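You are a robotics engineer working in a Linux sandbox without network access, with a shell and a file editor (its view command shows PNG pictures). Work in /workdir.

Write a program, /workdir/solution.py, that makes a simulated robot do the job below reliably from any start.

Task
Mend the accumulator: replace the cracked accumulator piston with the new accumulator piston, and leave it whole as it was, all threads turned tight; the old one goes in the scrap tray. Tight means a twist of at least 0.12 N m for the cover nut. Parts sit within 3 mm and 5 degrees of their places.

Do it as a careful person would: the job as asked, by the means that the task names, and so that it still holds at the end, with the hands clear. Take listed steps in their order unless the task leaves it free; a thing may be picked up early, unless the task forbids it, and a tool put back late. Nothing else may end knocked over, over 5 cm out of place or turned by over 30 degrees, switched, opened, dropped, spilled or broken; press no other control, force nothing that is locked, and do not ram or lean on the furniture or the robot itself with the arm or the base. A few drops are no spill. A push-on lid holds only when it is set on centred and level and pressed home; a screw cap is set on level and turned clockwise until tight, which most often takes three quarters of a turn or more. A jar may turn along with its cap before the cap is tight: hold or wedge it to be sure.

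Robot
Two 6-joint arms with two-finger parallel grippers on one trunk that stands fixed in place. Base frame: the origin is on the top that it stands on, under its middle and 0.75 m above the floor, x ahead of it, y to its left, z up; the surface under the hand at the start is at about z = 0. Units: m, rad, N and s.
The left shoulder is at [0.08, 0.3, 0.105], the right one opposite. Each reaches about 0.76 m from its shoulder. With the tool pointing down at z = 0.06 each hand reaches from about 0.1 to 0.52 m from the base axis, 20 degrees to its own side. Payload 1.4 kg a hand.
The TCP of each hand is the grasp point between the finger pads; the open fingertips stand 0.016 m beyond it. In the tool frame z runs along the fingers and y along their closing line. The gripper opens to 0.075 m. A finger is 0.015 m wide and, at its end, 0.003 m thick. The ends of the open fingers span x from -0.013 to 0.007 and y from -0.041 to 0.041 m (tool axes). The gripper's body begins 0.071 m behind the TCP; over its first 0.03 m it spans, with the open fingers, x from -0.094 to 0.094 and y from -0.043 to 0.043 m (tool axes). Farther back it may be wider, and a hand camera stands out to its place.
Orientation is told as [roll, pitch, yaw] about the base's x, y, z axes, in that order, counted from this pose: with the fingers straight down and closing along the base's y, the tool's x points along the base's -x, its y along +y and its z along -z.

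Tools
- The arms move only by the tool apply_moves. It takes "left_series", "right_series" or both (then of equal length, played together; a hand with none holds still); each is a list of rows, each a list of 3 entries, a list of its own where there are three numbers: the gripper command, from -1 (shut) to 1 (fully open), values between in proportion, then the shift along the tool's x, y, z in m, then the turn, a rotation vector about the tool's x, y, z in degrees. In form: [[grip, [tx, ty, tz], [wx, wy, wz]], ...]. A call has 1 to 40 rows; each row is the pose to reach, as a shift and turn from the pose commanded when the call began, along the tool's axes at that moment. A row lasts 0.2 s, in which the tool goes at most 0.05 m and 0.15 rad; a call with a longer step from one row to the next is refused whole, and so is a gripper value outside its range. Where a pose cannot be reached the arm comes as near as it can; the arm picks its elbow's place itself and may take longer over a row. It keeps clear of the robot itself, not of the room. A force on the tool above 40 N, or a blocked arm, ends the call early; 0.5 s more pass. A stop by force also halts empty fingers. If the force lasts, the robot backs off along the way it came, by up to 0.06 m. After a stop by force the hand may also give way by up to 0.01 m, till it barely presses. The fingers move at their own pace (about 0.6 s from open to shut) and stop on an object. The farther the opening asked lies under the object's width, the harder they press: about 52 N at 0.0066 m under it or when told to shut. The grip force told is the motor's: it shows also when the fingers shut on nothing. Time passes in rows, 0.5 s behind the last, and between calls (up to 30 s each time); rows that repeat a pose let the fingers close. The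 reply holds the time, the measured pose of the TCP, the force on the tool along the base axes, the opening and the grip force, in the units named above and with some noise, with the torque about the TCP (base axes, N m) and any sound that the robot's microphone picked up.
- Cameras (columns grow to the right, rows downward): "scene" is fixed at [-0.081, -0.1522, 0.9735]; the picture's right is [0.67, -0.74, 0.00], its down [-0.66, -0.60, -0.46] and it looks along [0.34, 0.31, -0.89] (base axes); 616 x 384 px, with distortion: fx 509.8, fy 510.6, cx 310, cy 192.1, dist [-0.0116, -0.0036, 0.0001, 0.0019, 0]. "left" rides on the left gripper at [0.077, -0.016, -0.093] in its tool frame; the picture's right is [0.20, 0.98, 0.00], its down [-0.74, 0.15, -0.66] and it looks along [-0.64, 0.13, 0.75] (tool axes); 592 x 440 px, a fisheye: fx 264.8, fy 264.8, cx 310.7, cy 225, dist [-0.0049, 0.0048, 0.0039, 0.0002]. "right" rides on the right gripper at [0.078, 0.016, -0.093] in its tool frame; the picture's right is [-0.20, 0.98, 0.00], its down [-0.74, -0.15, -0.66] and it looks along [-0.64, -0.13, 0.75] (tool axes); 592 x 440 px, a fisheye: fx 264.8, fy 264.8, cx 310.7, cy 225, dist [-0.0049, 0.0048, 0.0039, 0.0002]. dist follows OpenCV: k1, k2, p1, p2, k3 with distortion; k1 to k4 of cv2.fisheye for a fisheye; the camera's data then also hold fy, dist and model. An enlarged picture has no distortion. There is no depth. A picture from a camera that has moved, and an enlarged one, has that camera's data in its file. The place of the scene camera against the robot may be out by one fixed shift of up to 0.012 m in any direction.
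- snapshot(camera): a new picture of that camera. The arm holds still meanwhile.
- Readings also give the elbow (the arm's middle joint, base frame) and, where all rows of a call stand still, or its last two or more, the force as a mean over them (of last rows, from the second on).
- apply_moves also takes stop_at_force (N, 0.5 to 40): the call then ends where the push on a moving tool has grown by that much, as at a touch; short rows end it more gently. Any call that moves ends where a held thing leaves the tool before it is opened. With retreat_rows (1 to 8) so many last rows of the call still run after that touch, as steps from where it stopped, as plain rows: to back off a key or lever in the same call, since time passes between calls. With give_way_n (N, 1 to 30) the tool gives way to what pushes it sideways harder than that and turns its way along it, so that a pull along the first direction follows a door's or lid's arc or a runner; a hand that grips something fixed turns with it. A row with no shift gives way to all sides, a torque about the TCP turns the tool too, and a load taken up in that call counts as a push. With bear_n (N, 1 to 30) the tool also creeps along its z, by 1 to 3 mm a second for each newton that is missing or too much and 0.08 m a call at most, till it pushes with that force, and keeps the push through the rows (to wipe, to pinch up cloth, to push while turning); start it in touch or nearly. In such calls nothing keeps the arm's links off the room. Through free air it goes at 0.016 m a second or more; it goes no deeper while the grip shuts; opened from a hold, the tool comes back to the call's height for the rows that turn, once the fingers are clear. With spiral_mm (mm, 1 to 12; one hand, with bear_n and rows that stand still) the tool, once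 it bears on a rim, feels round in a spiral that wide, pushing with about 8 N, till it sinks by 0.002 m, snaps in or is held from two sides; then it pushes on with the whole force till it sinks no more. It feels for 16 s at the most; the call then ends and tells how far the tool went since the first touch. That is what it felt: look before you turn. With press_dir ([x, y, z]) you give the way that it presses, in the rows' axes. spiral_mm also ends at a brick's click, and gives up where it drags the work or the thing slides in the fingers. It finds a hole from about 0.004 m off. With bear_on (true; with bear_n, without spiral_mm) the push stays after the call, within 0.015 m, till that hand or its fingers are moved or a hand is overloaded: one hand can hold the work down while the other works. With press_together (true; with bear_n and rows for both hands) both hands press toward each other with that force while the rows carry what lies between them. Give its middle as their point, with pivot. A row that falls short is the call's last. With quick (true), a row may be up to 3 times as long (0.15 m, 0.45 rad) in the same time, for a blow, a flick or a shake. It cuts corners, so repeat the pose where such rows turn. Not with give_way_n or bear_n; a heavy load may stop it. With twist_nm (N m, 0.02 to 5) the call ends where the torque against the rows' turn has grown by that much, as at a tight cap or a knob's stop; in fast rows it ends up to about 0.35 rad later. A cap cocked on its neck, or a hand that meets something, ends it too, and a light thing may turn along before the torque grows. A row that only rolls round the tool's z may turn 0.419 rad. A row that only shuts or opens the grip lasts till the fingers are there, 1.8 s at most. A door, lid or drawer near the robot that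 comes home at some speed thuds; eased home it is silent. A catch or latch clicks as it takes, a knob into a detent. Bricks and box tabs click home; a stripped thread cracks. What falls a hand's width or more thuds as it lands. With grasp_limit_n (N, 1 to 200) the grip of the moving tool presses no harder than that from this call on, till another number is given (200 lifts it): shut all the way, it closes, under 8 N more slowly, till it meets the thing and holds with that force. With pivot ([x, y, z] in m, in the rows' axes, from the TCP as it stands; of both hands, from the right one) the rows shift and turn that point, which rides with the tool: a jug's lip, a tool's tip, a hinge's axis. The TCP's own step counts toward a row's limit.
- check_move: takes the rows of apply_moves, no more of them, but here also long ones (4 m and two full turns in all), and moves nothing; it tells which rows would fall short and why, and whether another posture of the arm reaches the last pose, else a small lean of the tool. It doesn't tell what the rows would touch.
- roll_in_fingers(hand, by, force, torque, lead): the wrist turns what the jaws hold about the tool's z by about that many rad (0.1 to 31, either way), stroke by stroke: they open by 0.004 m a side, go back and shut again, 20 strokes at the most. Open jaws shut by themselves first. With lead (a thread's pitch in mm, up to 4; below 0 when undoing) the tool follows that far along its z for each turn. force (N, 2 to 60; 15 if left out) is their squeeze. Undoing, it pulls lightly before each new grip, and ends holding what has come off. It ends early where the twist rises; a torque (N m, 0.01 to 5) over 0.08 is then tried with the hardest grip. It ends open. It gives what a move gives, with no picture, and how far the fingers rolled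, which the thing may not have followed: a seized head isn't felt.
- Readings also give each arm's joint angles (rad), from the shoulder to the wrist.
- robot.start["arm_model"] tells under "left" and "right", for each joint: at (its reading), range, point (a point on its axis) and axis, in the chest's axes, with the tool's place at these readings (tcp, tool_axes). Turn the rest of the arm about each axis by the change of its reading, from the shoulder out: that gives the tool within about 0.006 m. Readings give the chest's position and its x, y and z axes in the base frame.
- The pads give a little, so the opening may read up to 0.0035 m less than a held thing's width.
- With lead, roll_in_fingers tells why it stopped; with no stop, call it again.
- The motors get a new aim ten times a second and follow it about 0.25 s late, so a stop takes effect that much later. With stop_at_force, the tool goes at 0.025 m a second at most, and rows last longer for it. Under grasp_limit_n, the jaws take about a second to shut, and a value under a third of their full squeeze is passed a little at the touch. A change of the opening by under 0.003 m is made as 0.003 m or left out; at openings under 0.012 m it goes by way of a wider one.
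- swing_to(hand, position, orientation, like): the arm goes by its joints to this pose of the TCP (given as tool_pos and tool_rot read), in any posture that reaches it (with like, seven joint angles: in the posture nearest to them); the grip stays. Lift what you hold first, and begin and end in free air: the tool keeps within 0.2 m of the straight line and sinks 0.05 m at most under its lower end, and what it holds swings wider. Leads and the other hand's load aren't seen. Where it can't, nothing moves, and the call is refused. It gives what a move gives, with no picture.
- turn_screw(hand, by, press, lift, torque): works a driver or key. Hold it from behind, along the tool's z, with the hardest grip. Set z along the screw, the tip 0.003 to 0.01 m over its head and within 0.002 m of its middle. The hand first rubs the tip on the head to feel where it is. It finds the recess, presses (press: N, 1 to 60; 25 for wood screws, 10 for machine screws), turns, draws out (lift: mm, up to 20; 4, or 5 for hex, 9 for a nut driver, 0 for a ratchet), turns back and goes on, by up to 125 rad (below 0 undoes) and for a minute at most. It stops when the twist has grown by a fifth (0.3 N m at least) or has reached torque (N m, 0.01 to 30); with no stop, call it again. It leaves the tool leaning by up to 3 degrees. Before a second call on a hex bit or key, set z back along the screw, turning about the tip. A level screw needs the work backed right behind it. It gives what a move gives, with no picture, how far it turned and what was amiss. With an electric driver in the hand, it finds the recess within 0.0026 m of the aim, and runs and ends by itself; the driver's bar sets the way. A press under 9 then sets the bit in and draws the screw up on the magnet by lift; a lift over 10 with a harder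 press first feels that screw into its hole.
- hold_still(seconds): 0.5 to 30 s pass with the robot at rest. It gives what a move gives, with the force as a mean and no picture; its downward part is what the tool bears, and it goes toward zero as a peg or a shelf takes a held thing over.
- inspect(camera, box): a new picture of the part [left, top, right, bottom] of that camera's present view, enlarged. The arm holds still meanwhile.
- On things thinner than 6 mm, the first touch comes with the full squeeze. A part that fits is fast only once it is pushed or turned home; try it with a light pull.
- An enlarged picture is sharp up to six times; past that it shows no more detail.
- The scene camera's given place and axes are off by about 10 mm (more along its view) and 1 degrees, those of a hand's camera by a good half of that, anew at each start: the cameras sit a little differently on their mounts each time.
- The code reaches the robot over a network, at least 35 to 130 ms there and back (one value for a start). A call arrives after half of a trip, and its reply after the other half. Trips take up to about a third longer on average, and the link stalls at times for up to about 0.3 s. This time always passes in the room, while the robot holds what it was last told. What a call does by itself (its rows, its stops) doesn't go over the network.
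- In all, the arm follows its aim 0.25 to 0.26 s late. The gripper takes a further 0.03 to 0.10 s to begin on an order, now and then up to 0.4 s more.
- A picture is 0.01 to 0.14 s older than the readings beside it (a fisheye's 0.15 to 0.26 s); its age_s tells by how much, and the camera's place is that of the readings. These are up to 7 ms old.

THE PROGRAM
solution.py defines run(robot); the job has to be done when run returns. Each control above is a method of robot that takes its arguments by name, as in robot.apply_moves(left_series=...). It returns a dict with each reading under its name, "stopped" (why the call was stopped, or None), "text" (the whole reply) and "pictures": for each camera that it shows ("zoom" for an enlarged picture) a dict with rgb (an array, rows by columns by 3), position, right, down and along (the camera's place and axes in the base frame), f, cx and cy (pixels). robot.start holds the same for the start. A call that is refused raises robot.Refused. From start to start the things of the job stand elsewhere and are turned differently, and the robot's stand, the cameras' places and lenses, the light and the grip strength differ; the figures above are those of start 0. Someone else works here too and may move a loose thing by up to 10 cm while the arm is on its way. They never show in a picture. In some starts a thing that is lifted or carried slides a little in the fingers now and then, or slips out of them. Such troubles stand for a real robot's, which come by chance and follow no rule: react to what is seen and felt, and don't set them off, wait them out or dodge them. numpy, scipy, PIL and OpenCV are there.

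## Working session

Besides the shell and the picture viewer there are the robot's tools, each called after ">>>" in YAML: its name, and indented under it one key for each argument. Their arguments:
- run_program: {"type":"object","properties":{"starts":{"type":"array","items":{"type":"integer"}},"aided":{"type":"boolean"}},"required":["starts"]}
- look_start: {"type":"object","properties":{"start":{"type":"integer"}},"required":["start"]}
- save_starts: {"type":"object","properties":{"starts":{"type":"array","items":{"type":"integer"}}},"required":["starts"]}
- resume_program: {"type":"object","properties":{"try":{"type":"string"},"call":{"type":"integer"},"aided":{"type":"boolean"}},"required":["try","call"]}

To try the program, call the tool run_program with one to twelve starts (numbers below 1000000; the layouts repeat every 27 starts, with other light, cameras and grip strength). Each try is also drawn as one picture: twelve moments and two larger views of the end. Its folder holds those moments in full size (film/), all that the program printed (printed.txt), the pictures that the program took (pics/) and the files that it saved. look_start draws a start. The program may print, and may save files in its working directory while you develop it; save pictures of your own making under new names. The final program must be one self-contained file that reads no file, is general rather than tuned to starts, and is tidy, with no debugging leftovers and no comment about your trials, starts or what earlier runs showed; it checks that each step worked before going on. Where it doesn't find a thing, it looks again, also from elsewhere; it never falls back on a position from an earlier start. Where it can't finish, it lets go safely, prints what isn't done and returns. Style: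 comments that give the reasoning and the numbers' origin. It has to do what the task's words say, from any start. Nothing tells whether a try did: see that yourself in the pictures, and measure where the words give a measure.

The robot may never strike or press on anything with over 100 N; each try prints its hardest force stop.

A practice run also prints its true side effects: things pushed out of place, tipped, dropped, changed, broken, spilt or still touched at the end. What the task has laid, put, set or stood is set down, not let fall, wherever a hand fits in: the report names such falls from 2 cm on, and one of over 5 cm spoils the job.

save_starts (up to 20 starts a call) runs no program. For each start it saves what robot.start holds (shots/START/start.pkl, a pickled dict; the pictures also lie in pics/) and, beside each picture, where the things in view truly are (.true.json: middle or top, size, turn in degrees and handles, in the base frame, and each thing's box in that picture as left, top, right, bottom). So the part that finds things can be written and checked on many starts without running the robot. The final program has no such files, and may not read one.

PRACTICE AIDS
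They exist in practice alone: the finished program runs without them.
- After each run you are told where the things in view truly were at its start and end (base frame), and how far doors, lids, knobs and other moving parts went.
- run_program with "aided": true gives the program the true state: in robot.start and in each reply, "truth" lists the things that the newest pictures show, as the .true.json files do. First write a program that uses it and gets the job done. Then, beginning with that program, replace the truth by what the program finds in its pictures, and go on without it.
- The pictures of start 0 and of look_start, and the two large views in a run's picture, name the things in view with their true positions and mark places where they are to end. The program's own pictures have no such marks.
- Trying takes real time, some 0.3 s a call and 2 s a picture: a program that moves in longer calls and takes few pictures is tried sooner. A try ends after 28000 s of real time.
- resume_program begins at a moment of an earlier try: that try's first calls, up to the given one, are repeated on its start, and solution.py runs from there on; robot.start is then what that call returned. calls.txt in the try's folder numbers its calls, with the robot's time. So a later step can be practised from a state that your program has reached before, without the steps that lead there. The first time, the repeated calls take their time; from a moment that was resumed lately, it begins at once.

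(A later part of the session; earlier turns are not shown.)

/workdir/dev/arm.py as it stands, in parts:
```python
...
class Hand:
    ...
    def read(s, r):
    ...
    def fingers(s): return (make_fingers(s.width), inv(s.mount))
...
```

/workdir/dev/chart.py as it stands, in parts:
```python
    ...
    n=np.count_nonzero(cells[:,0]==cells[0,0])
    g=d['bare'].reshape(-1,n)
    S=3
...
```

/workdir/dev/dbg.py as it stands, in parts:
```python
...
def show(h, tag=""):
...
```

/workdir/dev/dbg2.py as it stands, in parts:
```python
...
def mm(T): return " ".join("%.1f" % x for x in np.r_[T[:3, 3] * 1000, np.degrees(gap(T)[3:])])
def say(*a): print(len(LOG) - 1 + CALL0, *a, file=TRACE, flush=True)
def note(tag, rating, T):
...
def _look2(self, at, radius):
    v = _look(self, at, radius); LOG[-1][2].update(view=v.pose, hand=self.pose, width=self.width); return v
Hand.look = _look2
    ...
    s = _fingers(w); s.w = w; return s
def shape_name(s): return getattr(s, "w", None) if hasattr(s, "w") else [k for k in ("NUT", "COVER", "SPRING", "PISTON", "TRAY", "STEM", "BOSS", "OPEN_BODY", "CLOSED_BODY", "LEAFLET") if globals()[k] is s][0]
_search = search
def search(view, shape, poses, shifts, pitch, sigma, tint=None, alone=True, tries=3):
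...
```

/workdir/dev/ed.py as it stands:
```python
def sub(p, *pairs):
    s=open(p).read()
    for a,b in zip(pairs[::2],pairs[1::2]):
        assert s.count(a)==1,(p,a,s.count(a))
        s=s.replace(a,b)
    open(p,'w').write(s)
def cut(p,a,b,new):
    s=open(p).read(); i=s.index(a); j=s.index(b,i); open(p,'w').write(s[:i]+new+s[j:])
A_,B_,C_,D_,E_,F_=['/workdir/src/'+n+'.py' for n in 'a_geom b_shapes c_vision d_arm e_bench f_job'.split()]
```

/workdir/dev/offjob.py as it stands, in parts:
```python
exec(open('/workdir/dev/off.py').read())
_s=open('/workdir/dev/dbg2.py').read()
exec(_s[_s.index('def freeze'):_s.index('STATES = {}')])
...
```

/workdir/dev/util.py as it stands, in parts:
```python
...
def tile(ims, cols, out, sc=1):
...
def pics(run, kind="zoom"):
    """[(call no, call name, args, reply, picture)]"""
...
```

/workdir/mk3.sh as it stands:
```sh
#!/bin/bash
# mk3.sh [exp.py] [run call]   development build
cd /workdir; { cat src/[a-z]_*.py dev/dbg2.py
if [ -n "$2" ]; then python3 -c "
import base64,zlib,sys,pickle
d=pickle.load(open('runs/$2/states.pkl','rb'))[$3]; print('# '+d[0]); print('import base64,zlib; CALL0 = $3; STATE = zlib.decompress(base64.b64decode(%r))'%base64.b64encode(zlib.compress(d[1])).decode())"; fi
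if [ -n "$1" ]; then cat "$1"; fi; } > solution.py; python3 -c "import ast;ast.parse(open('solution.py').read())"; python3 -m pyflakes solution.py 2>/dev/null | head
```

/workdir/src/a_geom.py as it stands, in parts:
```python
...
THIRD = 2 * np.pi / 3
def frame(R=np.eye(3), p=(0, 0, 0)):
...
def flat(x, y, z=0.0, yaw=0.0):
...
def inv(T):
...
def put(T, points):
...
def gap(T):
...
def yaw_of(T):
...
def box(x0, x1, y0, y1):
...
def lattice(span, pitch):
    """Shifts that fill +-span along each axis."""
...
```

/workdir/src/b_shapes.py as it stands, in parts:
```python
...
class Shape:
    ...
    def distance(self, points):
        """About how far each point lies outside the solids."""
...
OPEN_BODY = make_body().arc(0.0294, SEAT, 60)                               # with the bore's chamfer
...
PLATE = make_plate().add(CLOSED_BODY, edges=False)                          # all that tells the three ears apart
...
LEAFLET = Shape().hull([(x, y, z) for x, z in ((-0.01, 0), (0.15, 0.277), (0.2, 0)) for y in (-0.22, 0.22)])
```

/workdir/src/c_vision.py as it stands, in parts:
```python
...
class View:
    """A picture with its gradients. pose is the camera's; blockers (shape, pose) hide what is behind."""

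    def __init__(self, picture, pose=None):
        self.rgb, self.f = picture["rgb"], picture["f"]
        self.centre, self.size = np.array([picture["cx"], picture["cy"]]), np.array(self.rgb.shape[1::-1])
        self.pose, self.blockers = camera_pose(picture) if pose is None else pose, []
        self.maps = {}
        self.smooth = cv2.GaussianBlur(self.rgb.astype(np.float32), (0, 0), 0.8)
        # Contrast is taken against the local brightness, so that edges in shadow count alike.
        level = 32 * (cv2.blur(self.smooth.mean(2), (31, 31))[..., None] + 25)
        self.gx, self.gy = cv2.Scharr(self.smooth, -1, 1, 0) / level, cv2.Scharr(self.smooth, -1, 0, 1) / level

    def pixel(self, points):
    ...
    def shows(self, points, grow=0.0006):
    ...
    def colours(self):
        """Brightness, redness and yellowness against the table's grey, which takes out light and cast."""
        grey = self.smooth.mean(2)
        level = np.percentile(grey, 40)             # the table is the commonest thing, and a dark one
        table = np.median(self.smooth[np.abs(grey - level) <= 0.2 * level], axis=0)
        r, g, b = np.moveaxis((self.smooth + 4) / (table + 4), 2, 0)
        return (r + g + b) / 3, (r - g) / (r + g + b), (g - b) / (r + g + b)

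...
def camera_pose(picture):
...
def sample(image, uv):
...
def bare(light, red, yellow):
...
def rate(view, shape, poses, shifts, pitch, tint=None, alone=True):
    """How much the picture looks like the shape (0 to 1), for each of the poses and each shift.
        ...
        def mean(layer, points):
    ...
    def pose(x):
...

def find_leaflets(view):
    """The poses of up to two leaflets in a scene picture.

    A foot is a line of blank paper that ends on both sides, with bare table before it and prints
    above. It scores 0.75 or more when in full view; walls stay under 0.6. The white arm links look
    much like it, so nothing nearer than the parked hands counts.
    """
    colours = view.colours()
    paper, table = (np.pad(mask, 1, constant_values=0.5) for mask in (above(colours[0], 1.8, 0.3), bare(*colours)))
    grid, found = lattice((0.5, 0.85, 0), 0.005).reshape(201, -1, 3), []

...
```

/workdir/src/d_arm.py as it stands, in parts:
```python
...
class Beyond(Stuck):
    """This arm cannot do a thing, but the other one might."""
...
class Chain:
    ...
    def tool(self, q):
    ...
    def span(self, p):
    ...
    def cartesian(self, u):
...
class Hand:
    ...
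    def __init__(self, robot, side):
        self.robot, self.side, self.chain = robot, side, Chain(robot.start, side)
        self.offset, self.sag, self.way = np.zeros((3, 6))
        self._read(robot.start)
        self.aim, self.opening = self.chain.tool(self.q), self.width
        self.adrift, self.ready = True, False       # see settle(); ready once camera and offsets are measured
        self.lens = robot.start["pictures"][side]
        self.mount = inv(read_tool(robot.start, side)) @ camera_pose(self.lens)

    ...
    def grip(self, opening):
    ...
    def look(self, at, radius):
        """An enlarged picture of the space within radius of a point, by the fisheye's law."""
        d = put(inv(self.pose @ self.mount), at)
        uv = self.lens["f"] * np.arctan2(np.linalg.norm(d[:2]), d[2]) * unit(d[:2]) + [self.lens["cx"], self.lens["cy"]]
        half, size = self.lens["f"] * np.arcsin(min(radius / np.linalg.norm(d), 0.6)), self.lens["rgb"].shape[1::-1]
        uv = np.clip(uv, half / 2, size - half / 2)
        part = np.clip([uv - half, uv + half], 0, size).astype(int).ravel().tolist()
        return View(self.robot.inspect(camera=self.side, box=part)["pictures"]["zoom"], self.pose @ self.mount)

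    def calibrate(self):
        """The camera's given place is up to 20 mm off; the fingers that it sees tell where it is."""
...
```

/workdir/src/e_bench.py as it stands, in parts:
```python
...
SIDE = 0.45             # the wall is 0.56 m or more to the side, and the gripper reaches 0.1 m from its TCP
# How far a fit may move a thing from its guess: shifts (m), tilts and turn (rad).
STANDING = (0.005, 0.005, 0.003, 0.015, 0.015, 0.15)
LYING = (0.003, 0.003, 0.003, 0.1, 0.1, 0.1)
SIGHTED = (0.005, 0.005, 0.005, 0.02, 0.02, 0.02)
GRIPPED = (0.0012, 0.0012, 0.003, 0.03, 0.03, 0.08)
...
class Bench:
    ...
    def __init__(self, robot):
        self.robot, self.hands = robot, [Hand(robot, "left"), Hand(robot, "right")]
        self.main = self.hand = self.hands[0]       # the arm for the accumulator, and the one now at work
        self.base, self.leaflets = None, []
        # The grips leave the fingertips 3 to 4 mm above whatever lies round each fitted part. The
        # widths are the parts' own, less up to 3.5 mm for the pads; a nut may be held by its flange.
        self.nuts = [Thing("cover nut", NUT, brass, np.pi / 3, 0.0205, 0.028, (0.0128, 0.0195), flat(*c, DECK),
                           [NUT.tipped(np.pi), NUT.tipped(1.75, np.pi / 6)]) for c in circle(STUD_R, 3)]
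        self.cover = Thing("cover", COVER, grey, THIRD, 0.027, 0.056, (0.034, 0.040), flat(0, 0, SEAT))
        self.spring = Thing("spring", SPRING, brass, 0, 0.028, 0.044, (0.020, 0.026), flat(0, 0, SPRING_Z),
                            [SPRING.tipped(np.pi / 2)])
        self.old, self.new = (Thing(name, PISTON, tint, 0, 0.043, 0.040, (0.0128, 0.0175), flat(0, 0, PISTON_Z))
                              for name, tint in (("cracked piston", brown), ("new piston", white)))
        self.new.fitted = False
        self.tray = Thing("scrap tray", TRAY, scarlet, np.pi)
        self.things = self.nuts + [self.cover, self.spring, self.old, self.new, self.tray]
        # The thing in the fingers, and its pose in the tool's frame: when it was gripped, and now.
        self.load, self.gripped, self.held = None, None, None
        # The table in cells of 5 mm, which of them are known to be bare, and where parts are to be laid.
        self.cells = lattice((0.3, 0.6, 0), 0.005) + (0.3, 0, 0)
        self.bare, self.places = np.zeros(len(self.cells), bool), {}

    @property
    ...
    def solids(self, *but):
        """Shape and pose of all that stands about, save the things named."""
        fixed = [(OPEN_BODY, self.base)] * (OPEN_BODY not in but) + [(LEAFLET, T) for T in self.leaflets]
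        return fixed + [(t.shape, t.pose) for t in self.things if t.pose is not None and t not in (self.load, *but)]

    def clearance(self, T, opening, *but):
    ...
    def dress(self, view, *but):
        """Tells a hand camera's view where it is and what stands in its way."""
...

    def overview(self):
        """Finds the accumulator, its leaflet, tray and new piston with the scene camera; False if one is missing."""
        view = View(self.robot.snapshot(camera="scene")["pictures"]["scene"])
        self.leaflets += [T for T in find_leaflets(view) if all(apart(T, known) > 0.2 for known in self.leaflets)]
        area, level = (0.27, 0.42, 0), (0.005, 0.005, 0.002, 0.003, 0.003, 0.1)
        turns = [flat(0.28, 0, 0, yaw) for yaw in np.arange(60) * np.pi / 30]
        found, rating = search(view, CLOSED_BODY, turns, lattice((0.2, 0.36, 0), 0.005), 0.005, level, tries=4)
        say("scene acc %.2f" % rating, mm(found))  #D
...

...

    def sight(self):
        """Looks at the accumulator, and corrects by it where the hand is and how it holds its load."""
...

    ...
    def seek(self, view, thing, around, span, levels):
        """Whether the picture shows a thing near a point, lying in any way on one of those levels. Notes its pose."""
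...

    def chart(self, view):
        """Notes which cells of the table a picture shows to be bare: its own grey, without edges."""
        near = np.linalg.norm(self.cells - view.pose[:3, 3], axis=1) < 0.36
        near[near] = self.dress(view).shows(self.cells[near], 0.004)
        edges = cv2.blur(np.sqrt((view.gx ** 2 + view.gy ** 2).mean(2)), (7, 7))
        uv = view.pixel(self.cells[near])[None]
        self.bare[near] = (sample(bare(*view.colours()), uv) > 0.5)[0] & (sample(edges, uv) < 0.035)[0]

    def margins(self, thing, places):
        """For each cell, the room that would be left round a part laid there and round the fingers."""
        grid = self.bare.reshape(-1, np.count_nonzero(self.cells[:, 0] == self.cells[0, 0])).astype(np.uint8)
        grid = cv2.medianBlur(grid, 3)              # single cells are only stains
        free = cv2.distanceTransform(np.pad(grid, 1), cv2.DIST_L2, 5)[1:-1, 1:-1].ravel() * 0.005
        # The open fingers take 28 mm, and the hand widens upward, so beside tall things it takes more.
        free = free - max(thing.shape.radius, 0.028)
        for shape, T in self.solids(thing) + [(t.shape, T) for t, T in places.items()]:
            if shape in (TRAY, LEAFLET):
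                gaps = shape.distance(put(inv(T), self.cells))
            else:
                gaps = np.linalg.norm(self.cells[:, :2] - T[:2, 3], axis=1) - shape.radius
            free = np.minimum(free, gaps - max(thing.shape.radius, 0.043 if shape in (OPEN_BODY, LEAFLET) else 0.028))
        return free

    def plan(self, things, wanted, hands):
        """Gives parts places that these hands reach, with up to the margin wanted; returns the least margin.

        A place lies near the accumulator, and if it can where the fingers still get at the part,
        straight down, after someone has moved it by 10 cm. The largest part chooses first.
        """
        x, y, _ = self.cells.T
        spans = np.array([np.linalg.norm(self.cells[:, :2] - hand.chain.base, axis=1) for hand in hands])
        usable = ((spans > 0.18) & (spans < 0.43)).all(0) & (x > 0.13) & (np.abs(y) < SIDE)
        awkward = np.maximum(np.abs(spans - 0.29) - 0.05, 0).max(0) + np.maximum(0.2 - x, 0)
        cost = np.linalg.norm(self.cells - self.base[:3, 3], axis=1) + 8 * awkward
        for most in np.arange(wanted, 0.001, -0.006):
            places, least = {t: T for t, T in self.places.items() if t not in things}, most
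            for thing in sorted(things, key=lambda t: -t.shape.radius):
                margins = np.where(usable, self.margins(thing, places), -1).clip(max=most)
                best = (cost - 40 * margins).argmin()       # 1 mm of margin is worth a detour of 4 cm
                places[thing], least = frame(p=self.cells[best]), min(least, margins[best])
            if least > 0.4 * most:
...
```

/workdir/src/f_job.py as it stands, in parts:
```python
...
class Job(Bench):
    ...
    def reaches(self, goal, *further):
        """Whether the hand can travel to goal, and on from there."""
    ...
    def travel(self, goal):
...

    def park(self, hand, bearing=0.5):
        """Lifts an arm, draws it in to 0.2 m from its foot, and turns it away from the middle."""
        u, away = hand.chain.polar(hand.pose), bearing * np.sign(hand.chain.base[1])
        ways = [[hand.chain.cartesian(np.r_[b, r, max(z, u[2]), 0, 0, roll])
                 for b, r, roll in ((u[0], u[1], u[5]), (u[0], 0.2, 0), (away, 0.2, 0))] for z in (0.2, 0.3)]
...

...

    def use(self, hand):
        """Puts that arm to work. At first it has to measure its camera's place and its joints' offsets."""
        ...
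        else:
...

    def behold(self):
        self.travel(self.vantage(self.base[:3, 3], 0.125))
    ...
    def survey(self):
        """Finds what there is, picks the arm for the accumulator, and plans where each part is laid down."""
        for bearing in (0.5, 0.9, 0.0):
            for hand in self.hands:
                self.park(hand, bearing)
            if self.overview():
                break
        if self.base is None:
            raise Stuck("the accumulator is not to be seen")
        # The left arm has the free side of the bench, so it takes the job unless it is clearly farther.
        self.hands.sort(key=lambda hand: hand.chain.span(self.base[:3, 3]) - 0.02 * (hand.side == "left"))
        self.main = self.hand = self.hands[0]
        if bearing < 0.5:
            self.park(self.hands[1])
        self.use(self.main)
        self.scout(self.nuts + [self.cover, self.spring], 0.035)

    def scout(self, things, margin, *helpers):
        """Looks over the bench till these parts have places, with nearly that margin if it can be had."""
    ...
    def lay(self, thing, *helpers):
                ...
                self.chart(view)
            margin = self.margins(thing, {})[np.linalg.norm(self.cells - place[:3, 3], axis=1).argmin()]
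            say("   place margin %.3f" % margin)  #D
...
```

View /workdir/v/show.png

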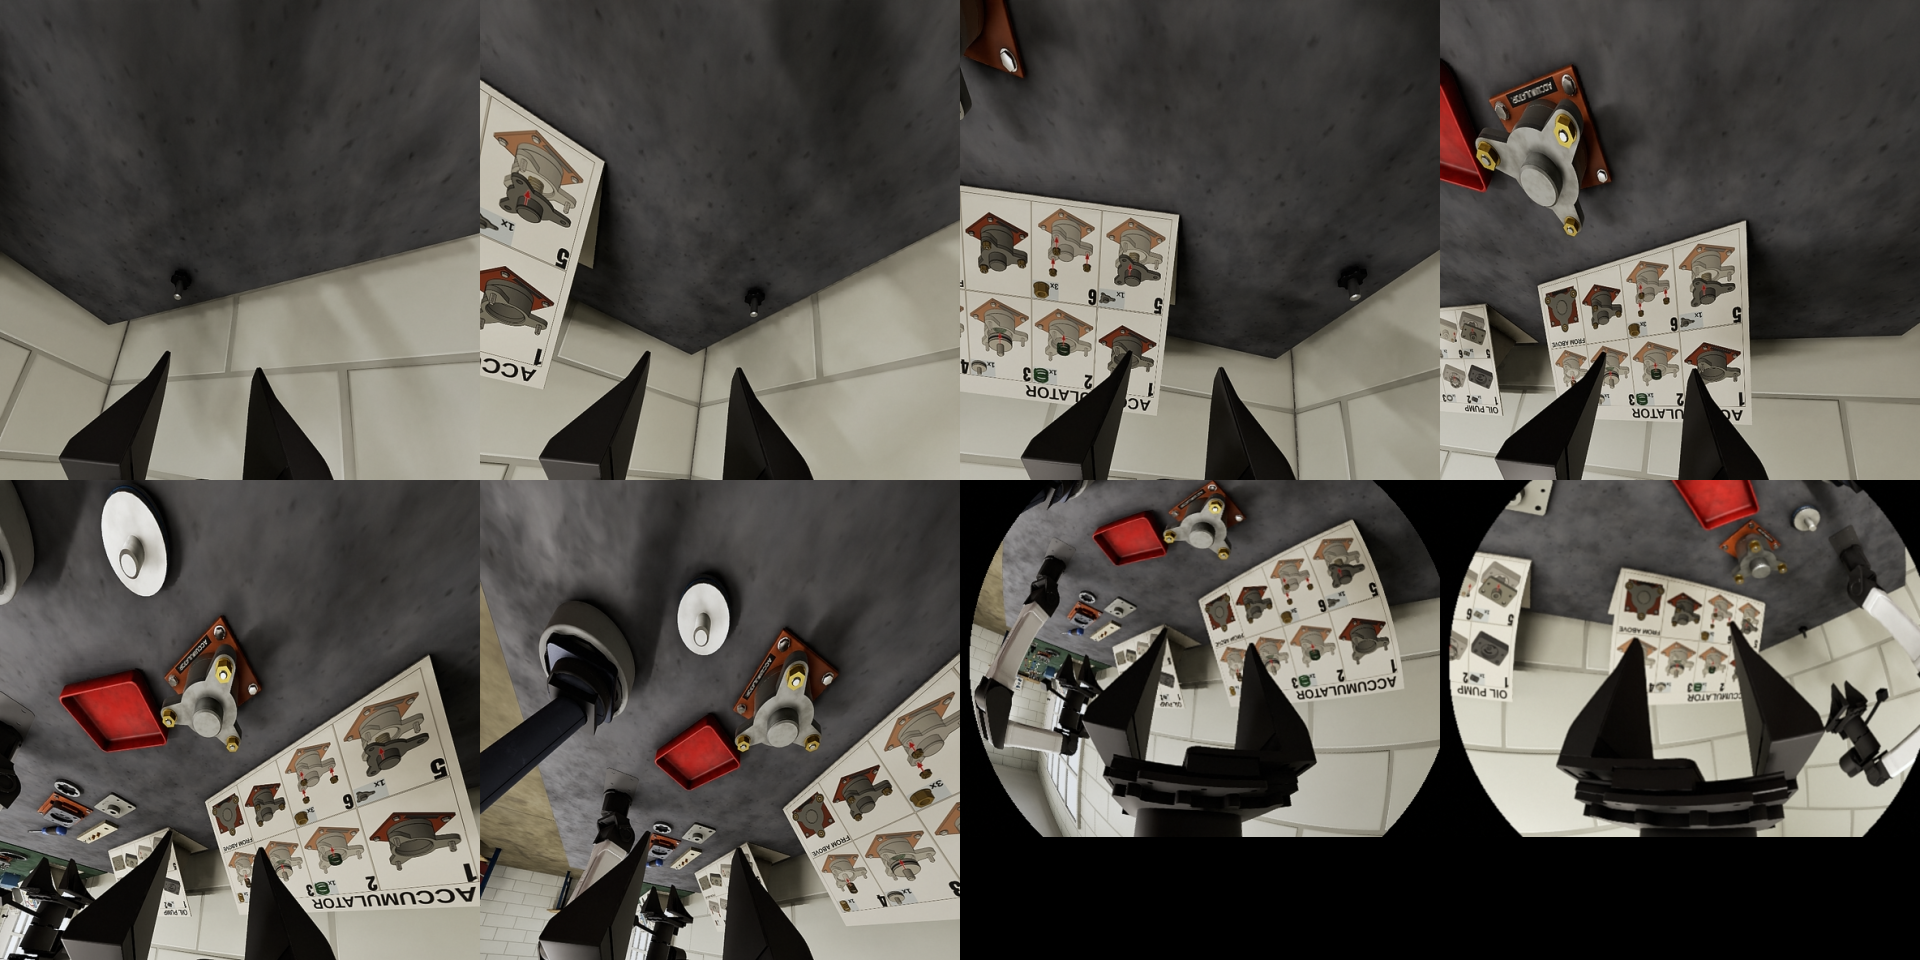

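```bash
cd /workdir; python3 - <<'EOF'
exec(open('/workdir/dev/off.py').read())
for run in ('029_start35','029_start46'):
    L,P=pics('runs/'+run); T=[]
    for i,p in P:
        sm=cv2.GaussianBlur(p['rgb'].astype(np.float32),(0,0),0.8); g=sm.mean(2); lv=np.percentile(g,40)
        t=np.median(sm[np.abs(g-lv)<=0.2*lv],axis=0); T.append([i,t.mean(),*(t/t.mean())])
    T=np.array(T); print(run,len(T)); print(np.percentile(T[:,1:],[0,5,25,50,75,95,100],axis=0).round(2).T)
    print(T[:12].round(2).tolist())
    if '35' in run:
        print(T[(T[:,0]>432)&(T[:,0]<460)].round(2).tolist())
        tile([cv2.resize(p['rgb'],(400,400)) for i,p in P if i in (441,447,451,454)],4,'v/show.png')
EOF
```

```text
029_start35 100
[[22.92 32.59 49.22 63.23 79.45 83.9  89.79]
 [ 1.    1.01  1.01  1.02  1.05  1.98  2.19]
 [ 0.5   0.57  0.98  0.99  1.    1.    1.  ]
 [ 0.31  0.45  0.96  0.98  0.99  1.    1.  ]]
[[7.0, 51.09, 1.01, 1.0, 0.99], [9.0, 50.43, 1.02, 1.0, 0.98], [11.0, 45.58, 1.02, 1.0, 0.98], [14.0, 67.45, 1.01, 0.99, 0.99], [16.0, 77.52, 1.02, 1.0, 0.98], [19.0, 62.41, 1.02, 0.99, 0.99], [22.0, 60.15, 1.01, 0.99, 1.0], [25.0, 68.06, 1.02, 0.99, 0.99], [28.0, 53.71, 1.02, 0.99, 0.99], [32.0, 43.06, 1.09, 0.99, 0.92], [40.0, 32.11, 1.15, 0.99, 0.86], [47.0, 34.72, 1.13, 0.99, 0.88]]
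[[435.0, 89.79, 1.03, 0.98, 0.99], [438.0, 76.86, 1.03, 0.98, 0.99], [441.0, 22.92, 2.19, 0.5, 0.31], [447.0, 37.29, 1.96, 0.57, 0.46], [451.0, 84.83, 1.04, 0.98, 0.98], [454.0, 82.55, 1.04, 0.98, 0.98], [459.0, 34.72, 1.99, 0.57, 0.44]]
029_start46 158
[[38.73 54.94 60.87 71.26 76.35 82.82 87.86]
 [ 0.93  0.94  0.95  0.95  0.97  1.03  1.48]
 [ 0.77  0.96  0.97  0.97  0.98  0.98  0.98]
 [ 0.75  1.01  1.06  1.07  1.08  1.09  1.1 ]]
[[7.0, 79.61, 0.94, 0.97, 1.09], [9.0, 65.23, 0.94, 0.97, 1.08], [11.0, 82.26, 0.94, 0.97, 1.08], [14.0, 69.98, 0.95, 0.97, 1.08], [16.0, 73.73, 0.95, 0.98, 1.07], [19.0, 77.64, 0.95, 0.97, 1.08], [22.0, 77.28, 0.94, 0.97, 1.09], [25.0, 81.38, 0.96, 0.96, 1.08], [28.0, 86.76, 0.98, 0.96, 1.06], [32.0, 84.43, 0.95, 0.98, 1.08], [40.0, 73.92, 0.94, 0.98, 1.08], [47.0, 76.26, 0.94, 0.98, 1.08]]
```

View /workdir/v/show.png

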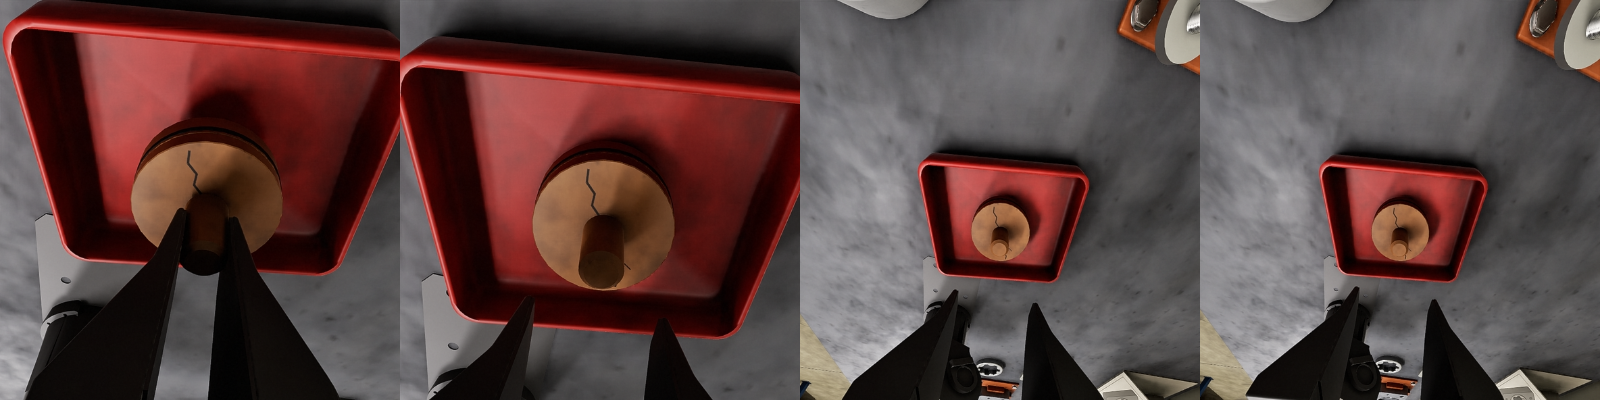

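```bash
cd /workdir; cp -r src src_029; python3 - <<'EOF'
exec(open('/workdir/dev/ed.py').read())
# ---- vision
sub(C_, '''    """A picture with its gradients. pose is the camera's; blockers (shape, pose) hide what is behind."""

    def __init__(self, picture, pose=None):''', '''    """An enlarged picture with its gradients. pose is the camera's; blockers (shape, pose) hide what is behind."""

    def __init__(self, picture, pose):''',
"        self.pose, self.blockers = camera_pose(picture) if pose is None else pose, []\n        self.maps = {}\n",
"        self.pose, self.blockers, self.maps = pose, [], {}\n",
'''        # Contrast is taken against the local brightness, so that edges in shadow count alike.
        level = 32 * (cv2.blur(self.smooth.mean(2), (31, 31))[..., None] + 25)
''','''        light = self.smooth.mean(2)
        self.level = np.percentile(light, 40)       # the table is the commonest thing, and a dark one
        table = np.median(self.smooth[np.abs(light - self.level) <= 0.2 * self.level], axis=0) + 4
        self.cast = table / table.mean()
        # Contrast is taken against the local brightness, so that edges in shadow count alike.
        level = 32 * (cv2.blur(light, (31, 31))[..., None] + 25)
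''',
'''        grey = self.smooth.mean(2)
        level = np.percentile(grey, 40)             # the table is the commonest thing, and a dark one
        table = np.median(self.smooth[np.abs(grey - level) <= 0.2 * level], axis=0)
        r, g, b = np.moveaxis((self.smooth + 4) / (table + 4), 2, 0)
''','''        r, g, b = np.moveaxis((self.smooth + 4) / (self.level + 4) / self.cast, 2, 0)
''')
s=open(C_).read(); s=s[:s.index("\n\ndef find_leaflets")]; open(C_,'w').write(s)
# ---- arm
sub(D_, '''        self.lens = robot.start["pictures"][side]
''','''        self.lens, self.casts = robot.start["pictures"][side], []
''','''        return View(self.robot.inspect(camera=self.side, box=part)["pictures"]["zoom"], self.pose @ self.mount)
''','''        view = View(self.robot.inspect(camera=self.side, box=part)["pictures"]["zoom"], self.pose @ self.mount)
        self.casts.append(view.cast)
        view.cast = np.median(self.casts, axis=0)       # a close-up may show no table at all
        return view
''')
# ---- bench
sub(E_, '''        # The table in cells of 5 mm, which of them are known to be bare, and where parts are to be laid.
        self.cells = lattice((0.3, 0.6, 0), 0.005) + (0.3, 0, 0)
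        self.bare, self.places = np.zeros(len(self.cells), bool), {}
''','''        # The table in cells of 5 mm, those seen to be bare or behind paper, and where parts are to be laid.
        self.cells = (lattice((0.3, 0.6, 0), CELL) + (0.3, 0, 0)).reshape(121, 241, 3)
        self.bare, self.paper = np.zeros((2, 121, 241), np.uint8)
        self.places = {}
''', '''        fixed = [(OPEN_BODY, self.base)] * (OPEN_BODY not in but) + [(LEAFLET, T) for T in self.leaflets]
        return fixed + [(t.shape, t.pose) for t in self.things if t.pose is not None and t not in (self.load, *but)]
''','''        solids = [(t.shape, t.pose) for t in self.things if t not in (self.load, *but)]
        solids += [(OPEN_BODY, self.base)] * (OPEN_BODY not in but) + [(LEAFLET, T) for T in self.leaflets]
        return [(shape, T) for shape, T in solids if T is not None]
''', '''# How far a fit may move''', '''CELL = 0.005
# How far a fit may move''')
cut(E_, "    def overview(self):", "    def sight(self):", '''    def discover(self, p):
        """The pose at which a hand that is still degrees off sees the accumulator near p, and its rating."""
        hand, but = self.hand, (OPEN_BODY, self.cover, *self.nuts)
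        yaws = np.arange(60) * np.pi / 30 if self.base is None else yaw_of(self.base) + np.array([-0.1, 0, 0.1])
        shifts = np.concatenate([lattice((0.16, 0.16, 0), 0.005) + (0, 0, z) for z in (-0.02, 0, 0.02)])
        seen, rating = search(self.dress(hand.look(p, 0.3), *but), self.body, [flat(*p, yaw) for yaw in yaws],
                              shifts, 0.005, ASKEW, tries=4)
        note("discover", rating, seen)  #D
        view = self.dress(hand.look(put(seen, (0, 0, 0.04)), 0.1), *but)
        thirds = [seen @ flat(0, 0, 0, k * THIRD) for k in range(3)]
        if self.base is None:
            seen = thirds[rate(view, PLATE, thirds, lattice([0.004] * 3, 0.002), 0.003).max(1).argmax()]
        return search(view, self.body, [seen], lattice([0.009] * 3, 0.003), 0.003, ASKEW)

    def anchor(self, seen):
        """Takes the least offsets of the joints (some 0.03 rad) that stand what was seen level on the table.

        The first sight also fixes where the accumulator is taken to be.
        """
        hand, first = self.hand, self.base is None
        from_tool, base = inv(hand.pose) @ seen, flat(*seen[:2, 3], 0, yaw_of(seen)) if first else self.base

        def moved(x):
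            return base @ flat(x[6], x[7], 0, x[8])

        def misfit(x):
            miss = gap(inv(moved(x)) @ hand.chain.tool(hand.q + x[:6]) @ from_tool)
            return np.r_[miss[:3] / 0.0005, miss[3:] / 0.003, x[:6] / 0.03, x[6:] / (1 if first else 1e-5)]

        x = least_squares(misfit, np.zeros(9), x_scale=0.01).x
        hand.offset, self.base = x[:6], moved(x)
        for thing in self.things:
            if thing.fitted and first:
                thing.pose = self.base @ thing.seat
        say("   offsets", x.round(3), mm(self.base))  #D

''')
sub(E_, "SIGHTED = (", "ASKEW = (0.01, 0.01, 0.01, 0.06, 0.06, 0.06)\nSIGHTED = (")
cut(E_, "    def chart(self, view):", "        # The open fingers take 28 mm", '''    def chart(self, view):
        """Notes the cells that a picture shows as bare table (its own grey, without edges), and as paper."""
        eye, colours = view.pose[:3, 3], view.colours()
        near = np.linalg.norm(self.cells - eye, axis=2) < 1.8 * eye[2]      # flatter rays are too coarse
        near[near] = self.dress(view).shows(self.cells[near], 0.004)
        edges = cv2.blur(np.sqrt((view.gx ** 2 + view.gy ** 2).mean(2)), (7, 7))
        uv = view.pixel(self.cells[near])[None]
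        self.bare[near] = (sample(bare(*colours), uv) > 0.5)[0] & (sample(edges, uv) < 0.035)[0]
        self.paper[near] = sample(colours[0], uv)[0] > 1.8

    def find_leaflets(self):
        """A leaflet's foot is a straight line of 0.42 m, with bare table before it and paper behind.

        A wall's foot passes for one too, which does no harm.
        """
        grid, paper = lattice((0.5, 0.8, 0), CELL).reshape(201, -1, 3), self.paper.copy()

        def index(points):
            return (points - self.cells[0, 0])[..., 1::-1] / CELL + 1

        def best(T):
            def at(mask, depth):
                return sample(np.pad(mask, 1).astype(np.float32), index(put(T, grid + (depth, 0, 0))))

            evidence = at(paper, 0.005) * at(self.bare, -0.015) - at(self.bare, 0.005) - at(self.bare, 0.04)
            length = cv2.blur(evidence, (85, 1)) * 85 * CELL
            return length.max(), T @ frame(p=grid.reshape(-1, 3)[length.argmax()])

        self.leaflets = []
        for _ in range(4):
            length, T = max((best(flat(0.3, 0, 0, yaw)) for yaw in np.arange(-1.1, 1.1, 0.02)), key=lambda b: b[0])
            say("leaflet %.2f" % length, mm(T))  #D
            if length < 0.07:
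                return
            self.leaflets.append(T)
            face = index(put(T, np.c_[box(-0.03, 0.3, -0.24, 0.24), np.zeros(4)])) - 1
            cv2.fillConvexPoly(paper, face.astype(np.int32), 0)

    def margins(self, thing, places):
        """For each cell, the room that would be left round a part laid there and round the fingers."""
        cells, grid = self.cells.reshape(-1, 3), cv2.medianBlur(self.bare, 3)       # single cells are only stains
        free = cv2.distanceTransform(np.pad(grid, 1), cv2.DIST_L2, 5)[1:-1, 1:-1].ravel() * CELL
''')
sub(E_, "gaps = shape.distance(put(inv(T), self.cells))", "gaps = shape.distance(put(inv(T), cells))",
"gaps = np.linalg.norm(self.cells[:, :2] - T[:2, 3], axis=1) - shape.radius", "gaps = np.linalg.norm(cells[:, :2] - T[:2, 3], axis=1) - shape.radius",
"""        x, y, _ = self.cells.T
        spans = np.array([np.linalg.norm(self.cells[:, :2] - hand.chain.base, axis=1) for hand in hands])
""", """        cells = self.cells.reshape(-1, 3)
        x, y, _ = cells.T
        spans = np.array([np.linalg.norm(cells[:, :2] - hand.chain.base, axis=1) for hand in hands])
""", "cost = np.linalg.norm(self.cells - self.base", "cost = np.linalg.norm(cells - self.base", "frame(p=self.cells[best])", "frame(p=cells[best])")
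sub(F_, "np.linalg.norm(self.cells - place[:3, 3], axis=1).argmin()", "np.linalg.norm(self.cells - place[:3, 3], axis=2).argmin()")
cut(F_, "    def use(self, hand):", "    def behold(self):", '''    def look_round(self):
        """Swings the drawn-in arm across the bench, and yields at each halt the point that its camera faces.

        That high and that near its foot the hand passes whatever stands there.
        """
        chain = self.hand.chain
        for bearing in np.linspace(0.5, -1.3, 6) * np.sign(chain.base[1]):
            lookout = chain.cartesian(np.r_[bearing, 0.2, 0.2, 0, 0, 0])
            if self.reaches(lookout):
                self.travel(lookout)
                yield chain.cartesian(np.r_[bearing, 0.3, 0, 0, 0, 0])[:3, 3]

    def use(self, hand):
        """Puts that arm to work. At first it measures its camera's place and its joints' offsets, and looks about."""
        if hand is not self.hand:
            self.park(self.hand)
            self.hand = hand
        if hand.ready:
            return
        if not any(hand.calibrate() for _ in self.look_round()):
            raise Beyond("the camera does not make out the fingers")
        hand.grip(self.cover.opening)
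        sights = (self.discover(p) for p in self.look_round())
        seen = next((T for T, rating in sights if rating > 0.6), None)
        if seen is None:
            raise Beyond("the accumulator is not to be seen")
        self.anchor(seen)
        for p in self.look_round():
            view = hand.look(p, 0.3)
            for thing in (self.tray, self.new):
                if thing.pose is None:
                    self.seek(view, thing, p, 0.22, (0,))
            self.chart(view)
        self.find_leaflets()
        hand.ready = True

''')
cut(F_, "        for bearing in (0.5, 0.9, 0.0):", "        self.scout(self.nuts +", '''        for hand in self.hands:
            self.park(hand)
        try:
            self.use(self.hands[0])
        except Beyond:
            self.use(self.hands[1])
        # The left arm has the free side of the bench, so it takes the job unless it is clearly farther.
        self.main = min(self.hands, key=lambda hand: hand.chain.span(self.base[:3, 3]) - 0.02 * (hand.side == "left"))
        self.use(self.main)
        self.behold()
''')
sub(F_, '''    def park(self, hand, bearing=0.5):''', '''    def park(self, hand):''', "bearing * np.sign(hand.chain.base[1])\n        ways", "0.5 * np.sign(hand.chain.base[1])\n        ways")
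sub('/workdir/dev/dbg2.py', '"OPEN_BODY", "CLOSED_BODY", "LEAFLET")', '"OPEN_BODY", "CLOSED_BODY", "LEAFLET", "PLATE")', "LOG[-1][2].update(view=v.pose,", "LOG[-1][2].update(cast=v.cast, view=v.pose,")
sub('/workdir/dev/chart.py', "g=d['bare'].reshape(-1,n)", "g=d['bare'].reshape(-1,n)*0.5+d['paper']")
EOF
./mk3.sh dev/x_survey.py
```

```text
(no output)
```

>>> run_program:
  starts: [36,38,46,35]
  aided: true

```text
start 36: the program ran to its end; ended at 143 s after 54 calls; force stops 0; side effects: none; picture: runs/034_start36/film.png
truly, at the start (base frame, m): new accumulator piston middle [0.149, -0.16, 0.022], turned -38.0 degrees; accumulator cover middle [0.197, -0.013, 0.067], turned -135.0 degrees; cover nut middle [0.225, -0.041, 0.065], turned -135.0 degrees; cover nut middle [0.201, 0.048, 0.065], turned -135.0 degrees; cover nut middle [0.136, -0.017, 0.065], turned -135.0 degrees; scrap tray top [0.322, -0.06, 0.004], turned 164.0 degrees; leaflet middle [0.426, -0.238, 0.133], turned -135.0 degrees; inner rotor middle [0.647, 0.272, 0.028], turned -137.0 degrees; scrap tray middle [0.322, -0.06, 0.014], turned 164.0 degrees
truly, at the end (base frame, m): new accumulator piston middle [0.149, -0.16, 0.022], turned -38.0 degrees; accumulator cover middle [0.197, -0.013, 0.067], turned -135.0 degrees; cover nut middle [0.225, -0.041, 0.065], turned -135.0 degrees; cover nut middle [0.201, 0.048, 0.065], turned -135.0 degrees; cover nut middle [0.136, -0.017, 0.065], turned -135.0 degrees; scrap tray middle [0.322, -0.06, 0.014], turned 164.0 degrees; leaflet middle [0.426, -0.238, 0.133], turned -135.0 degrees; leaflet middle [-0.004, -0.66, 0.133], turned -135.0 degrees; pump cover middle [-0.064, -0.361, 0.012], turned -135.0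 degrees

start 38: the program ran to its end; ended at 124 s after 49 calls; force stops 0; side effects: none; picture: runs/034_start38/film.png
truly, at the start (base frame, m): new accumulator piston middle [0.108, 0.1, 0.022], turned -155.0 degrees; accumulator cover middle [0.248, 0.08, 0.067], turned -90.0 degrees; cover nut middle [0.288, 0.08, 0.065], turned -90.0 degrees; cover nut middle [0.208, 0.126, 0.065], turned -90.0 degrees; cover nut middle [0.209, 0.034, 0.065], turned -90.0 degrees; scrap tray top [0.179, -0.069, 0.004], turned 64.0 degrees; pump cover middle [0.31, -0.35, 0.012], turned -90.0 degrees; outer rotor middle [0.2, -0.375, 0.006], turned -90.0 degrees; leaflet middle [0.488, 0.11, 0.133], turned -80.0 degrees; leaflet middle [0.564, -0.52, 0.133], turned -90.0 degrees; pump dowel middle [0.355, -0.555, 0.017], turned -90.0 degrees; pump body middle [0.235, -0.52, 0.018], turned -90.0 degrees; pump dowel middle [0.355, -0.595, 0.017], turned -90.0 degrees; inner rotor middle [0.365, 0.6, 0.028], turned -92.0 degrees; scrap tray middle [0.179, -0.069, 0.014], turned 64.0 degrees; pump screw middle [0.355, -0.635, 0.014], turned -90.0 degrees
truly, at the end (base frame, m): new accumulator piston middle [0.108, 0.1, 0.022], turned -155.0 degrees; accumulator cover middle [0.248, 0.08, 0.067], turned -90.0 degrees; cover nut middle [0.288, 0.08, 0.065], turned -90.0 degrees; cover nut middle [0.208, 0.126, 0.065], turned -90.0 degrees; cover nut middle [0.209, 0.034, 0.065], turned -90.0 degrees; outer rotor middle [0.2, -0.375, 0.006], turned -90.0 degrees; scrap tray middle [0.179, -0.069, 0.014], turned 64.0 degrees; pump cover middle [0.31, -0.35, 0.012], turned -90.0 degrees; pump body middle [0.235, -0.52, 0.018], turned -90.0 degrees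; leaflet middle [0.488, 0.11, 0.133], turned -80.0 degrees; pump dowel middle [0.355, -0.555, 0.017], turned -90.0 degrees; pump dowel middle [0.355, -0.595, 0.017], turned -90.0 degrees; leaflet middle [0.564, -0.52, 0.133], turned -90.0 degrees; cross screwdriver middle [0.24, -0.745, 0.015], turned -110.0 degrees

start 46: the program ran to its end; ended at 231 s after 110 calls; force stops 0; side effects: none; picture: runs/034_start46/film.png
truly, at the start (base frame, m): new accumulator piston middle [0.114, -0.047, 0.022], turned -13.0 degrees; accumulator cover middle [0.248, -0.02, 0.067], turned -90.0 degrees; cover nut middle [0.288, -0.02, 0.065], turned -90.0 degrees; cover nut middle [0.208, 0.026, 0.065], turned -90.0 degrees; cover nut middle [0.209, -0.066, 0.065], turned -90.0 degrees; scrap tray top [0.32, -0.2, 0.004], turned -90.0 degrees; scrap tray middle [0.32, -0.2, 0.014], turned -90.0 degrees; pump cover middle [0.31, -0.45, 0.012], turned -90.0 degrees; inner rotor middle [0.365, 0.5, 0.028], turned -92.0 degrees; leaflet middle [0.525, 0.037, 0.133], turned -85.0 degrees; outer rotor middle [0.2, -0.475, 0.006], turned -90.0 degrees; leaflet middle [0.564, -0.62, 0.133], turned -90.0 degrees; pump dowel middle [0.355, -0.655, 0.017], turned -90.0 degrees; pump body middle [0.235, -0.62, 0.018], turned -90.0 degrees; pump dowel middle [0.355, -0.695, 0.017], turned -90.0 degrees
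truly, at the end (base frame, m): new accumulator piston middle [0.114, -0.047, 0.022], turned -13.0 degrees; accumulator cover middle [0.248, -0.02, 0.067], turned -90.0 degrees; cover nut middle [0.288, -0.02, 0.065], turned -90.0 degrees; cover nut middle [0.208, 0.026, 0.065], turned -90.0 degrees; cover nut middle [0.209, -0.066, 0.065], turned -90.0 degrees; scrap tray top [0.32, -0.2, 0.004], turned -90.0 degrees; pump cover middle [0.31, -0.45, 0.012], turned -90.0 degrees; outer rotor middle [0.2, -0.475, 0.006], turned -90.0 degrees; scrap tray middle [0.32, -0.2, 0.014], turned -90.0 degrees; inner rotor middle [0.365, 0.5, 0.028], turned -92.0 degrees; pump body middle [0.235, -0.62, 0.018], turned -90.0 degrees; pump dowel middle [0.355, -0.655, 0.017], turned -90.0 degrees; leaflet middle [0.564, -0.62, 0.133], turned -90.0 degrees; pump dowel middle [0.355, -0.695, 0.017], turned -90.0 degrees; pump screw middle [0.355, -0.735, 0.014], turned -90.0 degrees; pump screw middle [0.355, -0.775, 0.014], turned -90.0 degrees

start 35: the program ran to its end; ended at 166 s after 66 calls; force stops 0; side effects: none; picture: runs/034_start35/film.png
truly, at the start (base frame, m): new accumulator piston middle [0.087, 0.147, 0.022], turned -133.0 degrees; accumulator cover middle [0.198, 0.03, 0.067], turned -90.0 degrees; cover nut middle [0.238, 0.03, 0.065], turned -90.0 degrees; cover nut middle [0.158, 0.076, 0.065], turned -90.0 degrees; cover nut middle [0.159, -0.016, 0.065], turned -90.0 degrees; scrap tray top [0.103, -0.141, 0.004], turned 11.0 degrees; leaflet middle [0.43, 0.149, 0.133], turned -99.0 degrees; pump cover middle [0.26, -0.4, 0.012], turned -90.0 degrees; inner rotor middle [0.315, 0.55, 0.028], turned -92.0 degrees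; leaflet middle [0.514, -0.57, 0.133], turned -90.0 degrees; outer rotor middle [0.15, -0.425, 0.006], turned -90.0 degrees; pump dowel middle [0.305, -0.605, 0.017], turned -90.0 degrees; scrap tray middle [0.103, -0.141, 0.014], turned 11.0 degrees; pump body middle [0.185, -0.57, 0.018], turned -90.0 degrees; pump dowel middle [0.305, -0.645, 0.017], turned -90.0 degrees; pump screw middle [0.305, -0.685, 0.014], turned -90.0 degrees
truly, at the end (base frame, m): new accumulator piston middle [0.087, 0.147, 0.022], turned -133.0 degrees; accumulator cover middle [0.198, 0.03, 0.067], turned -90.0 degrees; cover nut middle [0.238, 0.03, 0.065], turned -90.0 degrees; cover nut middle [0.158, 0.076, 0.065], turned -90.0 degrees; cover nut middle [0.159, -0.016, 0.065], turned -90.0 degrees; scrap tray top [0.103, -0.141, 0.004], turned 11.0 degrees; pump cover middle [0.26, -0.4, 0.012], turned -90.0 degrees; outer rotor middle [0.15, -0.425, 0.006], turned -90.0 degrees; inner rotor middle [0.315, 0.55, 0.028], turned -92.0 degrees; leaflet middle [0.43, 0.149, 0.133], turned -99.0 degrees; pump body middle [0.185, -0.57, 0.018], turned -90.0 degrees; pump dowel middle [0.305, -0.605, 0.017], turned -90.0 degrees; pump dowel middle [0.305, -0.645, 0.017], turned -90.0 degrees; leaflet middle [0.514, -0.57, 0.133], turned -90.0 degrees; scrap tray middle [0.103, -0.141, 0.014], turned 11.0 degrees; cross screwdriver middle [0.19, -0.795, 0.015], turned -110.0 degrees
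```

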